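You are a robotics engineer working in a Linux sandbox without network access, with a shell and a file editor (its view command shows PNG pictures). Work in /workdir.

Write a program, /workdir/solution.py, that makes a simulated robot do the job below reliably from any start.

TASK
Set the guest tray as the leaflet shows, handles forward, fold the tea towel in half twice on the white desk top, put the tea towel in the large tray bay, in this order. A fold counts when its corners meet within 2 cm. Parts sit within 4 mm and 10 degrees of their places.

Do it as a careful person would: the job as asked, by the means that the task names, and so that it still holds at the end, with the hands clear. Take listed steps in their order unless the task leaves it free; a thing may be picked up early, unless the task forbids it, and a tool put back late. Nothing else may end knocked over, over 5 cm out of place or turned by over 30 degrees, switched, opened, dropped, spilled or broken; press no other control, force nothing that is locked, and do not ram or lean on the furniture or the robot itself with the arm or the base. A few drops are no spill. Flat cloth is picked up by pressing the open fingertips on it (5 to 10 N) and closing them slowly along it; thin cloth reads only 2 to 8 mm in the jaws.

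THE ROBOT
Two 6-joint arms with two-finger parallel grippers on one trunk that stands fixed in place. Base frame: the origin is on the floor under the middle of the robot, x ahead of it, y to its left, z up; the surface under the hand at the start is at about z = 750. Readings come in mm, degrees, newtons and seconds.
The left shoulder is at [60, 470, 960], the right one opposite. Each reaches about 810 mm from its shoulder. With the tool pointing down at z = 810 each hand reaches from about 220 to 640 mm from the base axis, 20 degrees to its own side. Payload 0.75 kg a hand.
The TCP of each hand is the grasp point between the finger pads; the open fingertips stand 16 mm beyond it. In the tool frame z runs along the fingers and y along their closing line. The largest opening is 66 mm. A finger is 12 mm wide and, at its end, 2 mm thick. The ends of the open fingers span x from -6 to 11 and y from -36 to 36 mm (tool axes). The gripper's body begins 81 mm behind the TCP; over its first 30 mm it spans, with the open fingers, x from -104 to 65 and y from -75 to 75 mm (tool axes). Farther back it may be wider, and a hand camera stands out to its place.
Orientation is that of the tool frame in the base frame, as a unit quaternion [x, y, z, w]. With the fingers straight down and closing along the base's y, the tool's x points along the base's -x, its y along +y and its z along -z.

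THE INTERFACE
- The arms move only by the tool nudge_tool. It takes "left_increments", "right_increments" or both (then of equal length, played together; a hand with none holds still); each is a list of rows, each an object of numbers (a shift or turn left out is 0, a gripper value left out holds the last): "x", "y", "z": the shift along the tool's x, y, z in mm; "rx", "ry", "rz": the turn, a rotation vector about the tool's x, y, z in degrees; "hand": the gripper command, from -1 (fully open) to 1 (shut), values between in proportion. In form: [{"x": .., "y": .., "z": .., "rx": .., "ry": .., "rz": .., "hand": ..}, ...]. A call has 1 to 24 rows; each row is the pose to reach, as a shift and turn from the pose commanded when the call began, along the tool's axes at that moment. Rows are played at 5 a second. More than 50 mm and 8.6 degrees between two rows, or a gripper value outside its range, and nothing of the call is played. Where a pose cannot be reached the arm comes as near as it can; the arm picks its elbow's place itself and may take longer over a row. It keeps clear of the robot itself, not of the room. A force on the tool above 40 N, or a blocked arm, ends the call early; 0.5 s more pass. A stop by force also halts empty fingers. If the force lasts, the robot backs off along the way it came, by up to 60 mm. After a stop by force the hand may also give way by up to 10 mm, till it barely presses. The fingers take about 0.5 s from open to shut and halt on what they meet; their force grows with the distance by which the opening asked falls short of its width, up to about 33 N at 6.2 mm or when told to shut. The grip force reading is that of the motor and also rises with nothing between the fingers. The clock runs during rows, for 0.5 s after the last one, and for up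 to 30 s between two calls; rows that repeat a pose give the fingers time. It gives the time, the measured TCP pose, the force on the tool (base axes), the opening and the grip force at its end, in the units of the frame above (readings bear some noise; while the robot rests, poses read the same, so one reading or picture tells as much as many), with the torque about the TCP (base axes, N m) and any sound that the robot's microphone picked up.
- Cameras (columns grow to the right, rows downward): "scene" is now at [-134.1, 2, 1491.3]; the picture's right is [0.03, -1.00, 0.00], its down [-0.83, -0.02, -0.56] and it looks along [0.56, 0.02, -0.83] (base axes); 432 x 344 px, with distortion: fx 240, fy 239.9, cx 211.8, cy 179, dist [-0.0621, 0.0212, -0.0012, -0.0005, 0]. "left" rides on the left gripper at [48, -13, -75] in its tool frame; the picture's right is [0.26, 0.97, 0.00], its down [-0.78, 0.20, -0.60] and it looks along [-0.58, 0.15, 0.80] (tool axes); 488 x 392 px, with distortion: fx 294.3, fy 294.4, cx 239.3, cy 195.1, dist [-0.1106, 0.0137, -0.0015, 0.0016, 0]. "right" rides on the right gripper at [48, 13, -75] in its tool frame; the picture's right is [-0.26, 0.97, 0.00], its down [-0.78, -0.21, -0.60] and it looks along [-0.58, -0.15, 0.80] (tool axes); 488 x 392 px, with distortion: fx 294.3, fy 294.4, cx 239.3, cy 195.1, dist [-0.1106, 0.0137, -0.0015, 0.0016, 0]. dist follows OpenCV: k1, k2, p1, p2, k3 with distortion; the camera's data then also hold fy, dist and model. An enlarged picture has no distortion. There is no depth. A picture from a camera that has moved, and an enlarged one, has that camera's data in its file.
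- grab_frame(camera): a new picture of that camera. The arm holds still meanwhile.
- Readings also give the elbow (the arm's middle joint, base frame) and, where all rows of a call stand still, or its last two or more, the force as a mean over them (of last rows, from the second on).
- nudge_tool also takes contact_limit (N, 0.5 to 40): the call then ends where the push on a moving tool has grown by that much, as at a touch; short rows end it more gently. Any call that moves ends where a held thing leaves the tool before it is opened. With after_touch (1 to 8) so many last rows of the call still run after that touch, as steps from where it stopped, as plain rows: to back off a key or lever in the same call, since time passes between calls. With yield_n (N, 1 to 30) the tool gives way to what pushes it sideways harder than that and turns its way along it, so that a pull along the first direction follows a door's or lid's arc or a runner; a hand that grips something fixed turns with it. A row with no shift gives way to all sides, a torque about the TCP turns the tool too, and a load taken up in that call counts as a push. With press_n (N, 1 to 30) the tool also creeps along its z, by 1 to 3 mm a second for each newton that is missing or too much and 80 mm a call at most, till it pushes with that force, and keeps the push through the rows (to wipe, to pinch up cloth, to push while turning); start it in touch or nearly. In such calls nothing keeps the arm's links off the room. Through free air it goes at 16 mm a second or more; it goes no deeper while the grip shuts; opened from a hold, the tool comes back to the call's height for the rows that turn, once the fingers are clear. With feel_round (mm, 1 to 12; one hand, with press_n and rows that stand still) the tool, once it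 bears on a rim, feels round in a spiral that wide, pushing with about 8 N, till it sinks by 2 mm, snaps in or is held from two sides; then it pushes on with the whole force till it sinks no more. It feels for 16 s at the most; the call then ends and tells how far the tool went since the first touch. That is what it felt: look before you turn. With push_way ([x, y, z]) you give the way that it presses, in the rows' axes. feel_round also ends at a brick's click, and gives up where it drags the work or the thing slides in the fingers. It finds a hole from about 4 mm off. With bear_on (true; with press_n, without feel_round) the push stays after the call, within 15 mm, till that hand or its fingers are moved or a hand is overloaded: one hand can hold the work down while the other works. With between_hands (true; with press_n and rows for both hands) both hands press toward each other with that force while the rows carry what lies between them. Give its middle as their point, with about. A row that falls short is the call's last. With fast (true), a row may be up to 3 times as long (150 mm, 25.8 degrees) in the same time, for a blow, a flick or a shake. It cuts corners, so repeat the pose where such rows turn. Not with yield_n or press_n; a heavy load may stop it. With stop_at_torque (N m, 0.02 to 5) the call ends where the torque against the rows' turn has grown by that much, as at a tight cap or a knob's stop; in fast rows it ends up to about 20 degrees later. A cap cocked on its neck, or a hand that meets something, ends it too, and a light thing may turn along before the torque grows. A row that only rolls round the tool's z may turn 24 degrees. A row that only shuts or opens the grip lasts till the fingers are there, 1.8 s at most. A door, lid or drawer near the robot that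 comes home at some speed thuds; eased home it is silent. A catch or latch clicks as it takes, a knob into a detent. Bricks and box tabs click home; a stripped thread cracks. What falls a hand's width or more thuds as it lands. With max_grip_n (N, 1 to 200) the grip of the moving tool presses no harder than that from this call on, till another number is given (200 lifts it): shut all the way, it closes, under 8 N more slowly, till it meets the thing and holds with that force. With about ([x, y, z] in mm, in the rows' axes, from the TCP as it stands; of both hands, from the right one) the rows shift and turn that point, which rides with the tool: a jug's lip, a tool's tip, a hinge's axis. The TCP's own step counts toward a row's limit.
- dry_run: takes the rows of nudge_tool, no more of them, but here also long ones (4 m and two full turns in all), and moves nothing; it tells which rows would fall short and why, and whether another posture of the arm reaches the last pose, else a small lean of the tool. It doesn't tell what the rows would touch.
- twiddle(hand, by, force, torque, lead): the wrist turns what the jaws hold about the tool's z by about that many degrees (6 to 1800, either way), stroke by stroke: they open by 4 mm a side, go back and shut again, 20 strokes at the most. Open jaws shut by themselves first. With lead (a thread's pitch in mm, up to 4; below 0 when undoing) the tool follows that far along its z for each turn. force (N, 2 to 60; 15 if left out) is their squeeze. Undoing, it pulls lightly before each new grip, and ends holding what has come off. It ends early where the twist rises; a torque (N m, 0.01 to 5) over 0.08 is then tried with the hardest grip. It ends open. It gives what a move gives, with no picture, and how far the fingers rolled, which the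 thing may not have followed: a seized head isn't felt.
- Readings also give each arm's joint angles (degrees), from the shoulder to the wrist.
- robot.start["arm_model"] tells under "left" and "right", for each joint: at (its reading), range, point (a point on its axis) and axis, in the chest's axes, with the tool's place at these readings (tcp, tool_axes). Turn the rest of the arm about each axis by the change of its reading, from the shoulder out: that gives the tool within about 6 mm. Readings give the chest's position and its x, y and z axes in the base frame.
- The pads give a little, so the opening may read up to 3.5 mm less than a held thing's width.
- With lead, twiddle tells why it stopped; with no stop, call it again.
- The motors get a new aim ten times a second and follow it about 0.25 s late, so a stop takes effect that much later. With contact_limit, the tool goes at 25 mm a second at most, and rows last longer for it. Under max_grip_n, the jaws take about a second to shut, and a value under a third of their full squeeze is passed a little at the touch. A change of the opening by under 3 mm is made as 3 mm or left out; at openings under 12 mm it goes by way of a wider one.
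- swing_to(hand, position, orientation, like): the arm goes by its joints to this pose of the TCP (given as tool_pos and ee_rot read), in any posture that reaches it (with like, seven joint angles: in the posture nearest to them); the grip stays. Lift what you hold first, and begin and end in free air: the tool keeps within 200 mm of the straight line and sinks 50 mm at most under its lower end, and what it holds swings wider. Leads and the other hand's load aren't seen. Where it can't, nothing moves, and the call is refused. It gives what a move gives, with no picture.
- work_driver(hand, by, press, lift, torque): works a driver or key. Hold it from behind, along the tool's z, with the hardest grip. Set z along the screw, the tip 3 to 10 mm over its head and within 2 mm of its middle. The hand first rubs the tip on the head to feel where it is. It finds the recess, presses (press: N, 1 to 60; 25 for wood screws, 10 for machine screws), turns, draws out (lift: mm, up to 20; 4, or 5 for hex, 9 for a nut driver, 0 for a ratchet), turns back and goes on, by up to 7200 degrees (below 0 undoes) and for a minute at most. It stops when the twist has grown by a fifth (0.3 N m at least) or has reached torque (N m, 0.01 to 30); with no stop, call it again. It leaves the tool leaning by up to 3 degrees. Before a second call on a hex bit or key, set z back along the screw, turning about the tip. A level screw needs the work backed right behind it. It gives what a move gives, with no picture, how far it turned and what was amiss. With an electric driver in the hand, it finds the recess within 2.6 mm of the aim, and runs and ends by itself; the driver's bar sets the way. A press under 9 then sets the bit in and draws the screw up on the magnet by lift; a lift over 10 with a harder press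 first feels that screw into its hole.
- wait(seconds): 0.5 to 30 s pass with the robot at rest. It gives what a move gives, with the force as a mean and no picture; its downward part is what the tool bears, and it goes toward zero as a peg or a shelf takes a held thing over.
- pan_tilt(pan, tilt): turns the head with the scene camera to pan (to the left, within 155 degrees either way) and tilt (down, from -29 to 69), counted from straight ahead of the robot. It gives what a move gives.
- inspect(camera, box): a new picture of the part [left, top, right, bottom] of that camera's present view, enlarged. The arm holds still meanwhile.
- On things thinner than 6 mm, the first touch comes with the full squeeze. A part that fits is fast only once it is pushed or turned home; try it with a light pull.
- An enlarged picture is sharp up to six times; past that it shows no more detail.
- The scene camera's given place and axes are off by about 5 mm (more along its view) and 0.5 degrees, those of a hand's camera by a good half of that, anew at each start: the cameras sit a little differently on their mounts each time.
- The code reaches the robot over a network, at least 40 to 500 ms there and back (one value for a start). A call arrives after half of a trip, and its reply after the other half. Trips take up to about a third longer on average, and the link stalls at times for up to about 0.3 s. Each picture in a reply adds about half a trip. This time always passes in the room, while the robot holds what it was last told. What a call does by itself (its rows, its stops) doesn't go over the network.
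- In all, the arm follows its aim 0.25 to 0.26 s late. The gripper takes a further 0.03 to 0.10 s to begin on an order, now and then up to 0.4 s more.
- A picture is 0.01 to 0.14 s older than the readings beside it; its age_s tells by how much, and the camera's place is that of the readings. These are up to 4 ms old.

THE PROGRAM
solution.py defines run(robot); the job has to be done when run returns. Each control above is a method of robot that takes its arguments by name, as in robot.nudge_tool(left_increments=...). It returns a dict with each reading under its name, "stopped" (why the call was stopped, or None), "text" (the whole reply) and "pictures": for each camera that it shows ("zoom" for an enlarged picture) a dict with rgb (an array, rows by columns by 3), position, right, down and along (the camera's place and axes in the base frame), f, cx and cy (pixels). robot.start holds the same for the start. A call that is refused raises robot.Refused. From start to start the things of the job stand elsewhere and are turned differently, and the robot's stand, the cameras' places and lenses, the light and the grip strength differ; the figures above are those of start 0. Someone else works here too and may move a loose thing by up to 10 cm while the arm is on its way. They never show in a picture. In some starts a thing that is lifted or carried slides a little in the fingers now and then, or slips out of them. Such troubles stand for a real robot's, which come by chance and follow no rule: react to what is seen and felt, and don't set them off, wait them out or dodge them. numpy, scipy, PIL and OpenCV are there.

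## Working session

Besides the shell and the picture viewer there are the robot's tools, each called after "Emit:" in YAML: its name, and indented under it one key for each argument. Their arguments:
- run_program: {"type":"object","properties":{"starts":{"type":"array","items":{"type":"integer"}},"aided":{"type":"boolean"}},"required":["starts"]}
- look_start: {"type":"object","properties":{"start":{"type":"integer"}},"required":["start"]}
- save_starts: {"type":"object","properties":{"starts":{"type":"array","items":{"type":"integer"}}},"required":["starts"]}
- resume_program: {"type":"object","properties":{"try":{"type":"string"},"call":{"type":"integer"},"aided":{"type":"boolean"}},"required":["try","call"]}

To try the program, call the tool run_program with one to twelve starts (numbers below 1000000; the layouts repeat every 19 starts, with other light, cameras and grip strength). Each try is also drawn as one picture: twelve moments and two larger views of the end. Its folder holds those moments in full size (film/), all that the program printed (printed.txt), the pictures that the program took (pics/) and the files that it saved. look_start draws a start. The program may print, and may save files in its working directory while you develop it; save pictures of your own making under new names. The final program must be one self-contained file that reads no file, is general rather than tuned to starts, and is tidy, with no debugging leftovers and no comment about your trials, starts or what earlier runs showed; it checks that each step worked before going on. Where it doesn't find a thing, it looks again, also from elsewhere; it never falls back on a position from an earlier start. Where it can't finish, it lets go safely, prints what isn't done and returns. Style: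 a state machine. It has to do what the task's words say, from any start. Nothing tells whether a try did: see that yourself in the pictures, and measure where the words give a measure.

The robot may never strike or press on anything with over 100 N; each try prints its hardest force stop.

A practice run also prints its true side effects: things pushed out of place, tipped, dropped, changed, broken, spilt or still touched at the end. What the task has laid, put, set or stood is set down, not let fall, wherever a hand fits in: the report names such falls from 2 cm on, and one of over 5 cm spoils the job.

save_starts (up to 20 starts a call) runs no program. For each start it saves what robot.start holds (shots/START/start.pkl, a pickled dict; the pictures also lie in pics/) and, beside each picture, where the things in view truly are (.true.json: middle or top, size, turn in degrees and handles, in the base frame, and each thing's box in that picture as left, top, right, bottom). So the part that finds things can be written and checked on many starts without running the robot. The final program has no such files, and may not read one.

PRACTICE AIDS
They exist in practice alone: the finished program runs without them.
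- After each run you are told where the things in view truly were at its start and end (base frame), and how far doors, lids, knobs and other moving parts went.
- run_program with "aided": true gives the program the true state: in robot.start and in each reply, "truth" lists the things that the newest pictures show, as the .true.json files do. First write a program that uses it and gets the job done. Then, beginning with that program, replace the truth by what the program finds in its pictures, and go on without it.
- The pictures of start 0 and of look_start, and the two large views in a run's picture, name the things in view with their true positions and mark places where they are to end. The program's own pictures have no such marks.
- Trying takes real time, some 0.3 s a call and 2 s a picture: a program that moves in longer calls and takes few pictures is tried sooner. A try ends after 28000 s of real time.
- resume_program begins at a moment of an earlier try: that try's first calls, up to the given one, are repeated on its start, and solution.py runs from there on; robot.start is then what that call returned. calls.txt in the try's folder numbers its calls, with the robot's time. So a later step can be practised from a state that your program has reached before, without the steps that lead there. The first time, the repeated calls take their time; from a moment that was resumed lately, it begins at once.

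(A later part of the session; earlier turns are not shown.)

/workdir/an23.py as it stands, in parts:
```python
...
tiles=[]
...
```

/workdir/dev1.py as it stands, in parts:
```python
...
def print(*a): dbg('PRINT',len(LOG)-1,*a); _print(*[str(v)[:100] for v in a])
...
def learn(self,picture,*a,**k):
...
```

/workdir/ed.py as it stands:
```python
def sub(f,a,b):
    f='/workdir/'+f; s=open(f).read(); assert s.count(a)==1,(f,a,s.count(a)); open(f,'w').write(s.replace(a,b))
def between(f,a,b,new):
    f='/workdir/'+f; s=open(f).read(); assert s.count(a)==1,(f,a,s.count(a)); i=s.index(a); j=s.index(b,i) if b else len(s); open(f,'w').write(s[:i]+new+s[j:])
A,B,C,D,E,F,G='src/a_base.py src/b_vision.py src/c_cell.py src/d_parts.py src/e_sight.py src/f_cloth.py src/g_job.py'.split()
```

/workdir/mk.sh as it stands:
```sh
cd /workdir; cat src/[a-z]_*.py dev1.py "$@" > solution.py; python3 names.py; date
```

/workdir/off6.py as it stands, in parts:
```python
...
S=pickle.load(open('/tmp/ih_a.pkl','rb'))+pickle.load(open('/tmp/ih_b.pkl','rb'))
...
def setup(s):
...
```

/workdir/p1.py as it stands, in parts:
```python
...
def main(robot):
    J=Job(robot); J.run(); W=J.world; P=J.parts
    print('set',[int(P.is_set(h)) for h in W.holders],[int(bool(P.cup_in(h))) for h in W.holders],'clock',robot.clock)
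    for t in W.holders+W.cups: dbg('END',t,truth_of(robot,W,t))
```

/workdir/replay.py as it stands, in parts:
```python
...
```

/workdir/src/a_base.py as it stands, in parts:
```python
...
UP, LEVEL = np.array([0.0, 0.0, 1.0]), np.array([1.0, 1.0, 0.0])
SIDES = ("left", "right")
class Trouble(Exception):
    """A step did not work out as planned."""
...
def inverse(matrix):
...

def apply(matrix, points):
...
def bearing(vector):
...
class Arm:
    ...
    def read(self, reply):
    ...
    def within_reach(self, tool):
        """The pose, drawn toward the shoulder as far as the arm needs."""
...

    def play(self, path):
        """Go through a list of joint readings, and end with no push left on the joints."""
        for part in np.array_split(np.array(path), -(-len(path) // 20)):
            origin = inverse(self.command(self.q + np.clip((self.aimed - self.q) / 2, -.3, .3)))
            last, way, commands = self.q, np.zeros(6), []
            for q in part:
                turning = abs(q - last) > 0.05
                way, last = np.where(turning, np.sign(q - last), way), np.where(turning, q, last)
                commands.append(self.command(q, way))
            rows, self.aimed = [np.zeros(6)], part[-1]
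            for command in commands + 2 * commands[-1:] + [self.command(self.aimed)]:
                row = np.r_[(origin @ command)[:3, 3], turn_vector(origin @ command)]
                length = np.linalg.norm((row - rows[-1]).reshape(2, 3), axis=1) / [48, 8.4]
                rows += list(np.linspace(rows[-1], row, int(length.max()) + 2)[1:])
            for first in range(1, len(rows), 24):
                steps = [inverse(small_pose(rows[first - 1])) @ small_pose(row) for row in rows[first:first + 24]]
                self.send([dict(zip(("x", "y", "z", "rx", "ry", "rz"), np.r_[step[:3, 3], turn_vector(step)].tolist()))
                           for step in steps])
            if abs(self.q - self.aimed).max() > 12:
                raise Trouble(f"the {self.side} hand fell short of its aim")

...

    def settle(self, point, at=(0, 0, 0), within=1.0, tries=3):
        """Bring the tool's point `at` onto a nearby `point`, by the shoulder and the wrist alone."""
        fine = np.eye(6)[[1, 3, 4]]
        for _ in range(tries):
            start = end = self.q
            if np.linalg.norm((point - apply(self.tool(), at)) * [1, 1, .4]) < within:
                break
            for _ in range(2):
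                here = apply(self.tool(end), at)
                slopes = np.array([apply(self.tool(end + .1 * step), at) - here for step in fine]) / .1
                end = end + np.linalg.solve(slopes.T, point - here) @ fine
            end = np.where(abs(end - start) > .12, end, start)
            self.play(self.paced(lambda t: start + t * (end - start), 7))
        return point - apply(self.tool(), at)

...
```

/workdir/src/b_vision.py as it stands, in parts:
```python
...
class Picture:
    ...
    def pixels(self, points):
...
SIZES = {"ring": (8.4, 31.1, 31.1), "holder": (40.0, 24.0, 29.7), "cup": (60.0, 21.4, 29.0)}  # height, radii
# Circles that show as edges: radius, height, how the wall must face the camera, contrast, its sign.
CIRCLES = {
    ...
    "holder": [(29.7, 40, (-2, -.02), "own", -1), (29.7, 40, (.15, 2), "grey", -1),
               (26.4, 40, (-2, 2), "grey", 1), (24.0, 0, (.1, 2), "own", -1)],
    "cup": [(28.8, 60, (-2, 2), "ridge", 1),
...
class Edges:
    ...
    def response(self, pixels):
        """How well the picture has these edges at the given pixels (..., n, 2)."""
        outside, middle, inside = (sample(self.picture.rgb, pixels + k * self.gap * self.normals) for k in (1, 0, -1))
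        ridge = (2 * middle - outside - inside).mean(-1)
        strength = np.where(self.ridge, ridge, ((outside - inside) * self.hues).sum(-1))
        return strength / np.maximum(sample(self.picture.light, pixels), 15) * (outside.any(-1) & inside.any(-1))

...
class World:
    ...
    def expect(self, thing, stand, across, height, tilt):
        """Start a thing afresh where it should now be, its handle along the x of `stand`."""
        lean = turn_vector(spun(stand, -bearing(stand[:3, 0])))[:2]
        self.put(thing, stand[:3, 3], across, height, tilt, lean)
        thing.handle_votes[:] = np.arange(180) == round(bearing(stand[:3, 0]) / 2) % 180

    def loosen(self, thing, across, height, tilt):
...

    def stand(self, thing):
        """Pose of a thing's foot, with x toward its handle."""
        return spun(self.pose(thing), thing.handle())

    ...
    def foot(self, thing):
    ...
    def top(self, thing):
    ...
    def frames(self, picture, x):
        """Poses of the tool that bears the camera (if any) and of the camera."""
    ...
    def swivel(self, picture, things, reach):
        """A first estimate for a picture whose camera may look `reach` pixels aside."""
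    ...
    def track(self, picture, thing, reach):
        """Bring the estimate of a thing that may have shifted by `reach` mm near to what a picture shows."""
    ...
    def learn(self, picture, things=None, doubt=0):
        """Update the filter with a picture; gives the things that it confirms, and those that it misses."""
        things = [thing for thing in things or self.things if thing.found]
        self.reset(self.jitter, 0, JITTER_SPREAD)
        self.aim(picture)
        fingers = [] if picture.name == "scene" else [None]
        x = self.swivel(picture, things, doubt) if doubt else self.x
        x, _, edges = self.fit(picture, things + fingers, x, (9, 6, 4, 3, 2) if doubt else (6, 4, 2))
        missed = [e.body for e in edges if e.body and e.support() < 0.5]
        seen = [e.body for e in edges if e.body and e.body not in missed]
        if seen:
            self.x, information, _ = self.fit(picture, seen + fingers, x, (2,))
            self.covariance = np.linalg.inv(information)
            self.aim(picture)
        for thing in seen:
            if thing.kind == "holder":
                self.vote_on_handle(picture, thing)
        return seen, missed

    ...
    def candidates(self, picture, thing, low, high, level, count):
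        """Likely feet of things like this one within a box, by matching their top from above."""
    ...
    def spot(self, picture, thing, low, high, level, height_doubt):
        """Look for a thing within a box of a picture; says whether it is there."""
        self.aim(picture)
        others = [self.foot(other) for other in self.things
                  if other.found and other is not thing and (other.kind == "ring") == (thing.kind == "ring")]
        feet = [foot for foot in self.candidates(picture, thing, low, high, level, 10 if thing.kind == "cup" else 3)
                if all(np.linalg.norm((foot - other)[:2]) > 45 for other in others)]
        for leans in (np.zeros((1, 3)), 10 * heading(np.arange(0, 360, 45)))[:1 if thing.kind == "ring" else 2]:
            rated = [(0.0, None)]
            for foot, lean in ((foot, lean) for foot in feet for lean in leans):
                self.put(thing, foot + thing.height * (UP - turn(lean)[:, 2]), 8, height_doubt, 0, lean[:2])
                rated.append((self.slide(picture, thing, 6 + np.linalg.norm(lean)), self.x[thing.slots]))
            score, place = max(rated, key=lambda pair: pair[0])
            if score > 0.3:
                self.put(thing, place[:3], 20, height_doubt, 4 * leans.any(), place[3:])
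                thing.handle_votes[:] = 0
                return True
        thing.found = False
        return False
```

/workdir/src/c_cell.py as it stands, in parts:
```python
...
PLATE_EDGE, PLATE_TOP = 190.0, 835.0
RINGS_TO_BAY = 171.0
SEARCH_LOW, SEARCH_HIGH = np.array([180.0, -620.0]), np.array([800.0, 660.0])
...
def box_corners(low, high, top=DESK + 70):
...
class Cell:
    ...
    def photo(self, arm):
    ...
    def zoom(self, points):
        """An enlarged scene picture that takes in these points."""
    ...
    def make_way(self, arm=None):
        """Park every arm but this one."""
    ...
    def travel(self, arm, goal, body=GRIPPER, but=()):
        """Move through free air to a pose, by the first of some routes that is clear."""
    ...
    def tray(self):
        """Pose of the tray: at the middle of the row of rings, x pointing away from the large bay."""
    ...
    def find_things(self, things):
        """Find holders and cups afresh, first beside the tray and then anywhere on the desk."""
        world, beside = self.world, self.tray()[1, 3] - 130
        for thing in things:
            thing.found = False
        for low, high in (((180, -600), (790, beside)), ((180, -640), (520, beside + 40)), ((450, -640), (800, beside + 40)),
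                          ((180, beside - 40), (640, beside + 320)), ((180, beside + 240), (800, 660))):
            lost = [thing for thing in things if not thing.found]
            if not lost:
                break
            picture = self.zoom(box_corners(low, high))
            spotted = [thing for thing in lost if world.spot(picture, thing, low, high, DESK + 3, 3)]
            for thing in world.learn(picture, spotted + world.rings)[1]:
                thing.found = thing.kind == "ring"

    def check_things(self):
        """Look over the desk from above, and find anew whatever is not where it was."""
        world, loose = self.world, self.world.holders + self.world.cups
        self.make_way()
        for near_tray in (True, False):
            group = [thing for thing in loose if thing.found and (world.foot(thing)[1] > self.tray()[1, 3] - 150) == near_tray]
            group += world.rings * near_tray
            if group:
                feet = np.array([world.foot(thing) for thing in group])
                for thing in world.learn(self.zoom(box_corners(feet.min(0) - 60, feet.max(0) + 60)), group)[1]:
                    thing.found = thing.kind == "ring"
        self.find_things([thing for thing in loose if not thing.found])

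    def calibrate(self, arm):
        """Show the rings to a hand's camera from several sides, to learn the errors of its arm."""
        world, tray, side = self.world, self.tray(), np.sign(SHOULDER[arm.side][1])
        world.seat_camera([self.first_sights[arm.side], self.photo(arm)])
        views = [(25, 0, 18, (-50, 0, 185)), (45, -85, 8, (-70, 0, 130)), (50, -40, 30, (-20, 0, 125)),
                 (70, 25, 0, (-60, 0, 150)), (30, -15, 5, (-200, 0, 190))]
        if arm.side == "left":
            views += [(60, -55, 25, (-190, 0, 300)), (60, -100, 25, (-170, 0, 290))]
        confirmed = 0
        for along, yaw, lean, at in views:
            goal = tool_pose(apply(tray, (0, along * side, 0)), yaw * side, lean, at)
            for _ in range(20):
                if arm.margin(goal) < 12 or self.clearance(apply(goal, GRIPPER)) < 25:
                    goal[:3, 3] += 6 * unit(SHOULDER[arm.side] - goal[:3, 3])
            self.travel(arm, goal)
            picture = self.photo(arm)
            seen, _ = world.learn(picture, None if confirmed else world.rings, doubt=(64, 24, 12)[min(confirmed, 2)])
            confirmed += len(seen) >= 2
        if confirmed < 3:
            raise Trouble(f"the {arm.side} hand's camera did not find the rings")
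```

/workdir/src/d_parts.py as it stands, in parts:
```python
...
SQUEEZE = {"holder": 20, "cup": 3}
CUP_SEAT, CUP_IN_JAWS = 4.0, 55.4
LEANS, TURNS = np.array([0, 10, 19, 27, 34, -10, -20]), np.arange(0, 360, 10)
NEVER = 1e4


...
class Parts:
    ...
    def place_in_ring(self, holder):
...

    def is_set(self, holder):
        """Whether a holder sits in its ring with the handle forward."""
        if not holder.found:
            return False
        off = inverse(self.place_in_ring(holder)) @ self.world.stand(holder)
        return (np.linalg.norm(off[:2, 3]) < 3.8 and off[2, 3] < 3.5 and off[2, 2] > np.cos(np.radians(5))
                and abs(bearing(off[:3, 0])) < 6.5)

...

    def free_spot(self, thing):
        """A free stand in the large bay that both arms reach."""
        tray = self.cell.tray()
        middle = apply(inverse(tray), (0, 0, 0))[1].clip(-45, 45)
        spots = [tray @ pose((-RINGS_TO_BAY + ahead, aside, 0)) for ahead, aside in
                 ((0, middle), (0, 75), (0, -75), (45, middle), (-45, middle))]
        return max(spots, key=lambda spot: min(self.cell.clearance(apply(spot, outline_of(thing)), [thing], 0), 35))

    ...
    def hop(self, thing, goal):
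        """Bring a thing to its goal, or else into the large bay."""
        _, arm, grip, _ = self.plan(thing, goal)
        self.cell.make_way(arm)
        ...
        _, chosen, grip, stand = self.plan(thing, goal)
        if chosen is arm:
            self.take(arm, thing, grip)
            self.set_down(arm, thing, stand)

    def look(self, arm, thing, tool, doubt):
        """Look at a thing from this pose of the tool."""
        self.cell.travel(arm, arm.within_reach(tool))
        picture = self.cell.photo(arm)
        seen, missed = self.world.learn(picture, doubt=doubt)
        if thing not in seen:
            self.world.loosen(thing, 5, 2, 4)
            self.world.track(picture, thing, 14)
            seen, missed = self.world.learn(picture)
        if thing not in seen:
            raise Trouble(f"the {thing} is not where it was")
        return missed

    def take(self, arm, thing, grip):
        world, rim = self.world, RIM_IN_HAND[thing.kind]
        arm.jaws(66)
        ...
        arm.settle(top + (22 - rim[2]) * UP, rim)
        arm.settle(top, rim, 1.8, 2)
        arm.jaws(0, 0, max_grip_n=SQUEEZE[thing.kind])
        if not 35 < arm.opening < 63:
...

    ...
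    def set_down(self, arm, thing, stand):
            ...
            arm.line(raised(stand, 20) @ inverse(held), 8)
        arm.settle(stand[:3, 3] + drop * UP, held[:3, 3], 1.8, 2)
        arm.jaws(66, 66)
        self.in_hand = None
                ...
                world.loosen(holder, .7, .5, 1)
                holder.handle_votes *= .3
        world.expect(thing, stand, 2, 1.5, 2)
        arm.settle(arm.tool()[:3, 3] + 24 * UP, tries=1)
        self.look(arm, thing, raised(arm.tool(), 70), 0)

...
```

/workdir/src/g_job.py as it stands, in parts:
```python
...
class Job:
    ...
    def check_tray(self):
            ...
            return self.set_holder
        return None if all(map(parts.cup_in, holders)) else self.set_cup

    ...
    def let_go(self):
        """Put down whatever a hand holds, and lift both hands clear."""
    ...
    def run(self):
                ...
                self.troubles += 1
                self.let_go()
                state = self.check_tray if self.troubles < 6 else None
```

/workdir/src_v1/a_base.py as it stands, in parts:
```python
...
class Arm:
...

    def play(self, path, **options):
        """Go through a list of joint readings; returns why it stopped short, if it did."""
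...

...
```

```bash
cd /workdir && grep -n -A1 -E "jaws (74|123) 0" runs/028_start27/dbg.txt | cut -c1-80; grep learn runs/028_start21/dbg.txt | grep scene | tail -42 | head -3;  OMP_NUM_THREADS=1 python3 an23.py 028_start27:77 028_start27:80 028_start27:89 028_start27:128 >/dev/null
```

```text
46:    jaws 74 0 53.4
47-   learn 76 left 2 missed [] jump [ 0.1 -0.5 -0. ] [ 0.1 -0.   0.1] jit 1.1
--
86:    jaws 123 0 53.4
87-   learn 125 left 1 missed [] jump [-0.  0.  0.] [-0.  0.  0.] jit 0.0
   learn 5 scene 4 missed [] jump [0. 0. 0.] [0. 0. 0.] jit 0.0
   learn 7 scene 9 missed [] jump [0. 0. 0.] [0. 0. 0.] jit 0.2
   learn 39 scene 4 missed [] jump [0. 0. 0.] [0. 0. 0.] jit 0.7
```

View /workdir/v/a.png

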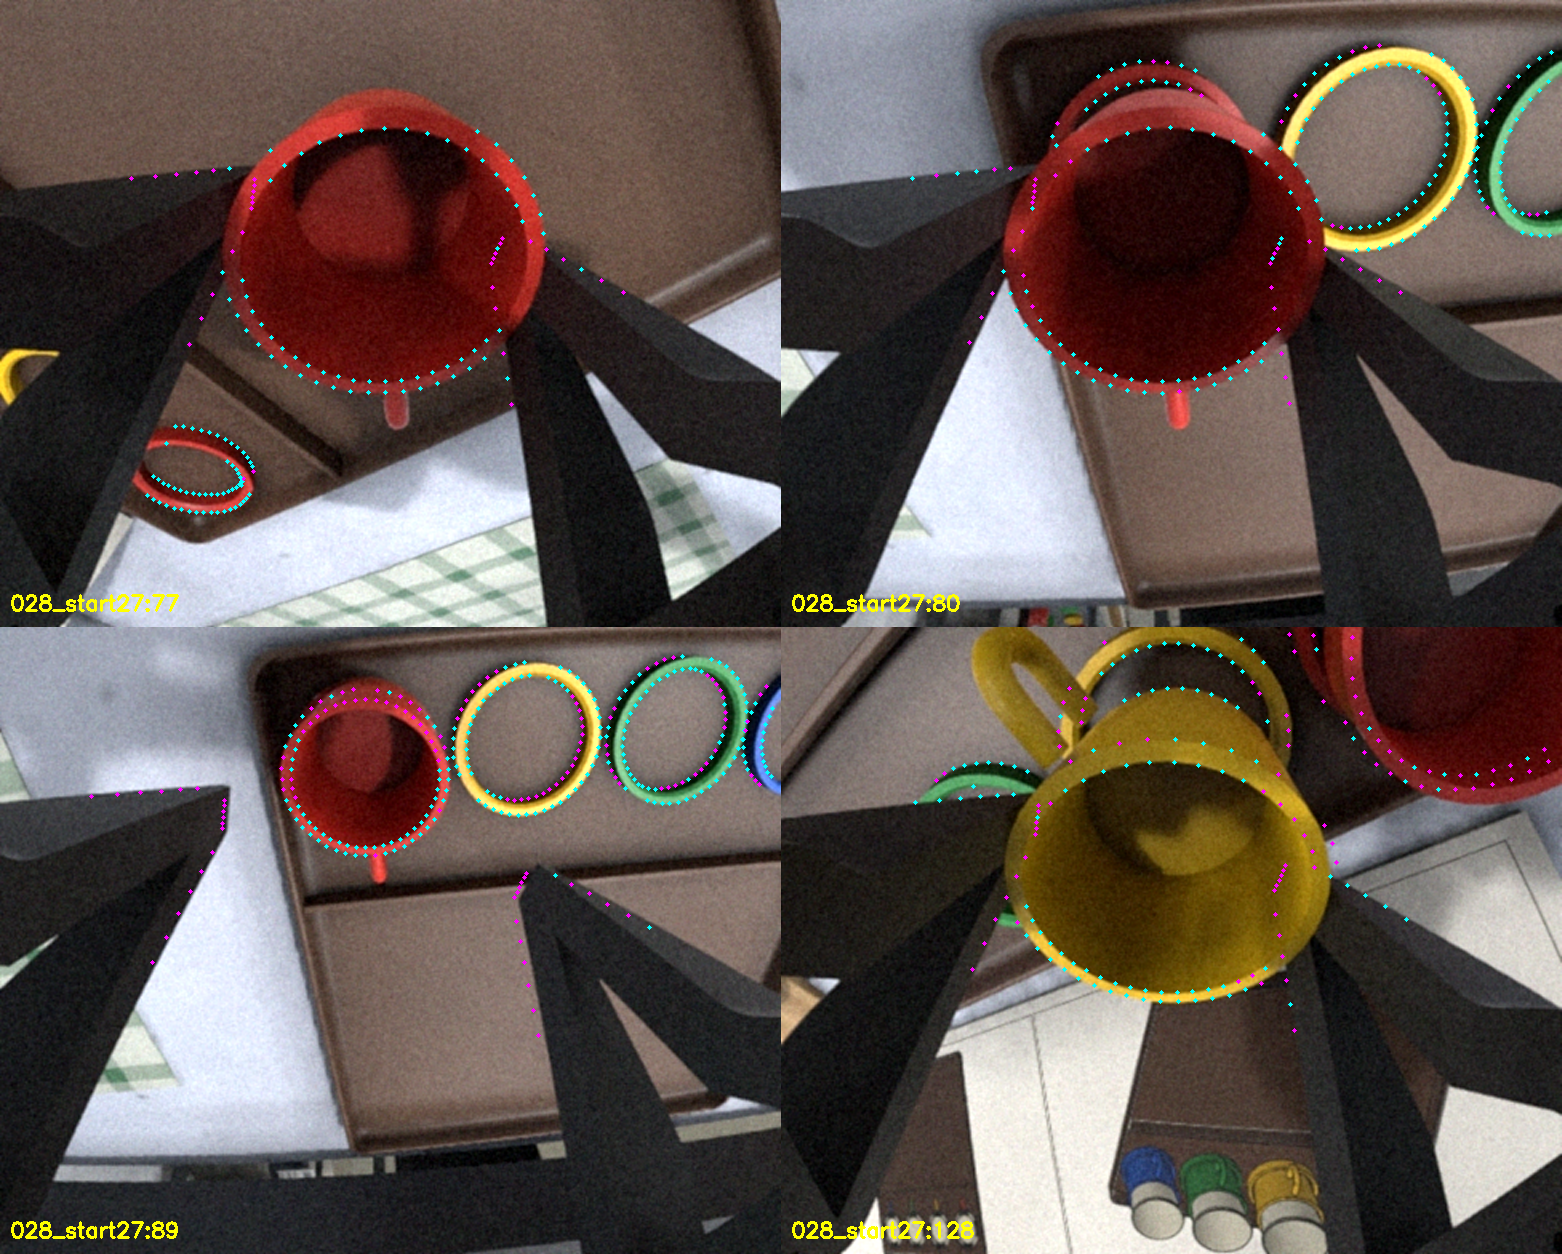

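```bash
cd /workdir && grep -v -E "settle|jaws [0-9]+ 66" runs/028_start27/dbg.txt | sed 's/ h \[[^]]*\]//' | cut -c1-150 | awk '/plan red holder/{n++} n>=5' | grep -v scene | uniq | head -36
```

```text
 plan red holder [486.8  89.4 758.9] -176 cost 1.6 left lean 0 turn -130 to [481.4  89.9 755. ] -178
   learn 186 left 1 missed [] jump [-0.2 -0.4 -0.1] [ 0. -0. -0.] jit 1.5
  look red holder est-true [ 5.7 -0.6 12. ] handle 1 tilt true 13 est [-2.6 -8.9] z 747.0 votes 12.2
 plan red holder [487.1  88.9 759. ] -176 cost 1.6 left lean 0 turn -130 to [481.4  89.9 755. ] -178
   learn 189 left 2 missed [] jump [ 0.  -0.1  0.1] [ 0.  0. -0.] jit 0.3
  look red holder est-true [ 6.2 -1.6 12.9] handle 1 tilt true 13 est [ -5.  -11.7] z 747.0 votes 18.2
    jaws 193 0 19.9
PRINT 193 set_holder: the jaws missed the red holder
 plan red holder [481.4  90.9 754. ] 0 cost 2.2 left lean 0 turn 50 to [481.3  90.  755. ] -178
   learn 206 left 2 missed [] jump [ 0.2 -0.5 -0.2] [ 0.  0. -0.] jit 1.3
  look red holder est-true [ 3.4 -1.7  0.5] handle 0 tilt true 0 est [-0.  0.] z 755.0 votes 6.0
 plan red holder [479.9  90.9 755.5] 178 cost 1.5 left lean 10 turn 130 to [481.3  90.  755. ] -178
   learn 209 left 4 missed ['white cup'] jump [-1.2 -0.2 -0.8] [ 0.  -0.1 -0.1] jit 3.2
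  look red holder est-true [ 3.6 -2.2  1. ] handle -0 tilt true 0 est [-0.5  0.3] z 755.0 votes 7.5
    jaws 213 0 53.0
   learn 215 left 3 missed [] jump [-0.6  0.  -0.4] [ 0.  -0.1 -0. ] jit 1.6
  in hand rim [ 3.   1.  -3.1] axis [ -9.8   0.2 -56.5] est-true [ 3.6 -1.4  1.4] handle -0 tilt true 0 est [-0.8  0.2] z 787.0 votes 7.0
   learn 217 left 3 missed [] jump [-0.5  0.1 -0.4] [ 0.  -0.1 -0. ] jit 1.4
  in hand rim [ 2.8  1.1 -2.9] axis [ -9.7   0.5 -56.5] est-true [ 4.4 -0.8  1.3] handle 0 tilt true 1 est [-0.2 -0. ] z 783.0 votes 7.0
   learn 225 left 2 missed ['yellow ring', 'green holder'] jump [-1.1  0.1 -0.1] [ 0.  -0.1 -0. ] jit 2.7
  look red holder est-true [ 4.4 -2.3  8.6] handle -3 tilt true 8 est [-1.4 -2.8] z 750.0 votes 1.0
 plan red holder [479.9  89.6 758.6] -178 cost 1.5 left lean 10 turn 130 to [481.5  90.  755. ] -178
   learn 227 left 2 missed ['yellow ring'] jump [-0.5 -0.1 -0.2] [ 0.  -0.1 -0. ] jit 1.6
  look red holder est-true [ 4.6 -2.6  8.6] handle -3 tilt true 8 est [-2.  -3.2] z 750.0 votes 1.0
 plan red holder [480.   89.4 758.6] -178 cost 1.5 left lean 10 turn 130 to [481.5  90.  755. ] -178
   learn 230 left 3 missed ['green holder', 'white cup'] jump [-0.4 -0.3 -0.3] [ 0. -0. -0.] jit 1.5
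  look red holder est-true [ 5.9 -3.4  9. ] handle -1 tilt true 8 est [-4.3 -6.1] z 750.0 votes 2.5
    jaws 234 0 53.0
   learn 236 left 4 missed [] jump [-0.7 -0.2  0.1] [ 0. -0. -0.] jit 1.9
  in hand rim [ 3.2  1.2 -3.2] axis [ -9.1  -0.3 -56.6] est-true [ 6.6 -3.1  8.3] handle -0 tilt true 8 est [-4.7 -6.2] z 780.0 votes 7.0
   learn 238 left 3 missed [] jump [-0.4 -0.2  0. ] [ 0. -0. -0.] jit 1.1
  in hand rim [ 2.6  0.8 -2.7] axis [ -9.5  -0.9 -56.5] est-true [ 4.2 -1.7  1.4] handle -1 tilt true 1 est [ 0.4 -0.5] z 785.0 votes 7.0
   learn 245 left 2 missed ['yellow ring', 'green holder', 'white cup'] jump [-0.5 -0.3 -0. ] [ 0.  -0.1 -0. ] jit 1.4
  look red holder est-true [ 4.1 -0.5  9.5] handle -2 tilt true 11 est [-1.4 -1.4] z 749.0 votes 1.0
 plan red holder [483.5  88.  758.8] 136 cost 1.3 left lean 10 turn 130 to [481.1  90.4 755. ] -177
   learn 252 left 9 missed ['white cup'] jump [ 0.2 -0.6  0.1] [0.  0.1 0.2] jit 1.9
```

```bash
cd /workdir && python3 - <<'EOF'
from ed import *
sub(B,'(24.0, 0, (.1, 2), "own", -1)]','(24.0, 0, (.02, 2), "own", -1)]')
sub(B,'ridge = (2 * middle - outside - inside).mean(-1)','ridge = (2 * middle - outside - inside).min(-1)')
sub(B,'''        fingers = [] if picture.name == "scene" else [None]
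        x = self.swivel(picture, things, doubt) if doubt else self.x
''','''        on_hand = picture.name in SIDES
        fingers = [None] if on_hand and picture.opening > 64 else []
        x = self.swivel(picture, things, doubt) if doubt and on_hand else self.x
''')
sub(B,"(9, 6, 4, 3, 2) if doubt else","(12, 9, 6, 4, 3, 2)[on_hand:] if doubt else")
sub(B,"thing.handle_votes[:] = np.arange(180) == round(bearing(stand[:3, 0]) / 2) % 180","thing.handle_votes[:] = 3.0 * (np.arange(180) == round(bearing(stand[:3, 0]) / 2) % 180)")
sub(B,'''    def stand(self, thing):''','''    def jog(self, things, shift):
        """Allow that these things have slid together, by about `shift` mm."""
        middle, ways = np.mean([self.foot(thing) for thing in things], 0), np.zeros((len(self.x), 3))
        for thing in things:
            ways[thing.slots[:2]] = np.c_[np.eye(2), np.cross(UP, self.foot(thing) - middle)[:2] / 250]
        self.covariance += shift ** 2 * ways @ ways.T

    def cup_in(self, holder):
        """The cup that sits in a holder, if one does."""
        for cup in self.cups:
            off = self.top(cup) - self.foot(holder) - (CUP_SEAT + cup.height) * UP
            if cup.found and holder.found and np.linalg.norm(off[:2]) < 8 and off[2] < 5:
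                return cup
        return None

    def stand(self, thing):''')
sub(B,'# Circles that show','CUP_SEAT = 4.0\n# Circles that show')
sub(D,"CUP_SEAT, CUP_IN_JAWS = 4.0, 55.4","CUP_IN_JAWS = 55.4")
sub(B,'''        others = [self.foot(other) for other in self.things
                  if other.found and other is not thing and (other.kind == "ring") == (thing.kind == "ring")]
        feet = [foot for foot in self.candidates(picture, thing, low, high, level, 10 if thing.kind == "cup" else 3)
                if all(np.linalg.norm((foot - other)[:2]) > 45 for other in others)]
''','''        others = [other for other in self.things
                  if other.found and other is not thing and (other.kind == "ring") == (thing.kind == "ring")]
        feet = [foot for foot in self.candidates(picture, thing, low, high, level, 10 if thing.kind == "cup" else 3)
                if not any(9 * (other.kind != thing.kind) <= np.linalg.norm((foot - self.foot(other))[:2]) < 45
                           for other in others)]
''')
between(C,"    def check_things(self):","    def calibrate(",'''    def touch_tray(self, shift):
        """Allow that a touch has slid the tray, and all that stands on it, by about `shift` mm."""
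        world, to_tray = self.world, inverse(self.tray())
        world.jog([thing for thing in world.things if thing.found
                   and (abs(apply(to_tray, world.foot(thing))[:2] + [RINGS_TO_MIDDLE, 0]) < TRAY_HALF).all()], shift)

    def check_things(self):
        """Look over the desk from above, and find anew whatever is not where it was."""
        world, loose, missed = self.world, self.world.holders + self.world.cups, []
        self.make_way()
        for near_tray in (True, False):
            group = [thing for thing in loose if thing.found and (world.foot(thing)[1] > self.tray()[1, 3] - 150) == near_tray]
            group += world.rings * near_tray
            if group:
                feet = np.array([world.foot(thing) for thing in group])
                missed += world.learn(self.zoom(box_corners(feet.min(0) - 60, feet.max(0) + 60)), group, near_tray)[1]
        for thing in loose:
            thing.found &= thing not in missed or bool(thing.kind == "holder" and world.cup_in(thing))
        self.find_things([thing for thing in loose if not thing.found])

''')
sub(C,"RINGS_TO_BAY = 171.0","RINGS_TO_BAY, RINGS_TO_MIDDLE, TRAY_HALF = 171.0, 116.0, np.array([160.0, 145.0])")
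sub(C,'''            for thing in world.learn(picture, spotted + world.rings)[1]:
                thing.found = thing.kind == "ring"
''','''            for thing in world.learn(picture, spotted + world.rings)[1]:
                thing.found = thing.kind == "ring"
''')
between(D,"    def is_set(self, holder):","    def free_spot(",'''    def rests_at(self, thing, stand):
        off = inverse(stand) @ self.world.stand(thing)
        return (thing.found and np.linalg.norm(off[:2, 3]) < 3.8 and off[2, 3] < 2.8 and off[2, 2] > np.cos(np.radians(5))
                and (thing.kind == "cup" or abs(bearing(off[:3, 0])) < 6.5))

    def is_set(self, holder):
        """Whether a holder sits in its ring with the handle forward."""
        return self.rests_at(holder, self.place_in_ring(holder))

''')
sub(D,"        if chosen is arm:\n","        if chosen is arm and not self.rests_at(thing, goal):\n")
between(D,"    def look(self, arm, thing, tool, doubt):","    def take(",'''    def look(self, arm, thing, tool, doubt):
        """Look at a thing from this pose of the tool, doubting the camera's aim by so many pixels."""
        self.cell.travel(arm, arm.within_reach(tool))
        picture = self.cell.photo(arm)
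        if not doubt or thing not in self.world.learn(picture, doubt=doubt)[0]:
            self.world.loosen(thing, 4, 2, 5)
            self.world.track(picture, thing, 14)
            if thing not in self.world.learn(picture)[0]:
                raise Trouble(f"the {thing} is not where it was")

''')
sub(D,"        arm.settle(top, rim, 1.8, 2)\n","        self.cell.touch_tray(.3)\n        arm.settle(top, rim, 1.8, 2, contact_limit=BUMP)\n")
sub(D,"        arm.settle(stand[:3, 3] + drop * UP, held[:3, 3], 1.8, 2)\n","        arm.settle(stand[:3, 3] + drop * UP, held[:3, 3], 1.8, 2, contact_limit=BUMP)\n")
sub(D,"        world.expect(thing, stand, 2, 1.5, 2)\n","        world.expect(thing, stand, 2, 1.5, 2)\n        self.cell.touch_tray(.4)\n")
sub(D,"holder.handle_votes *= .3","holder.handle_votes *= 3 / max(holder.handle_votes.max(), 3)")
sub(D,"NEVER = 1e4","NEVER = 1e4\nBUMP = 14  # newtons of push that end a descent")
sub(A,"def play(self, path):","def play(self, path, **options):")
sub(A,"                           for step in steps])","                           for step in steps], **options)")
sub(A,"within=1.0, tries=3):","within=1.0, tries=3, **options):")
sub(A,"(end - start), 7))","(end - start), 7), **options)")
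s=open('/workdir/'+G).read().replace("parts.cup_in","self.world.cup_in").replace("self.world.cup_in(holder) for holder in world","world.cup_in(holder) for holder in world")
s=s.replace("""                self.let_go()
""","""                self.let_go()
                self.cell.touch_tray(3)
""")
open('/workdir/'+G,'w').write(s)
s=open('p1.py').read().replace("P.cup_in","W.cup_in"); open('p1.py','w').write(s)
EOF
sh mk.sh p1.py; sed -i 's/^for f in sorted(glob.glob(.src\/\[a-d\]_\*.py.)): exec/for f in sorted(glob.glob("src\/[a-z]_*.py")): exec/' off6.py
OMP_NUM_THREADS=1 python3 - <<'EOF'
exec(open('off6.py').read().split("if __name__")[0])
rows={0:[],1:[]}
for k,s in enumerate(S):
    if s['thing']<8 and not ('after' in S[k-1] and np.allclose(S[k-1]['after'],s['held'])) and '16' not in s['run']:
        W,P,t,tool=setup(s); W.expect(t,tool@s['held'],4,4,5); W.track(P,t,8); seen,_=W.learn(P)
        h=inverse(W.frames(P,W.x)[0])@W.stand(t); lean=int(abs(s['held'][0,2])>.1)
        rows[lean].append(np.r_[apply(h,40*UP)-apply(s['held'],40*UP),h[:3,3]-s['held'][:3,3],np.degrees(h[:2,2]-s['held'][:2,2]),(s['after']-s['held'])[:3,3],t in seen])
for r in rows.values(): r=np.array(r); print(len(r),'rim, foot, tilt, old foot: median',np.median(r,0),'\n sd',r.std(0))
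EOF
```

```text
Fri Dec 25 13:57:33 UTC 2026
32 rim, foot, tilt, old foot: median [-0.2 -0.5 -0.3 -0.4 -0.2 -0.3 -0.3 -0.4 -3.2 -0.2  1.7  1. ] 
 sd [0.8 1.  1.1 1.5 0.9 1.  1.9 1.2 1.1 0.9 1.  0. ]
42 rim, foot, tilt, old foot: median [-0.3 -0.1 -0.1 -0.4 -0.1 -0.1  0.1 -0.2 -0.5  0.  -0.1  1. ] 
 sd [0.6 1.1 0.5 0.8 1.2 0.4 0.7 1.1 0.8 1.2 0.4 0.2]
```

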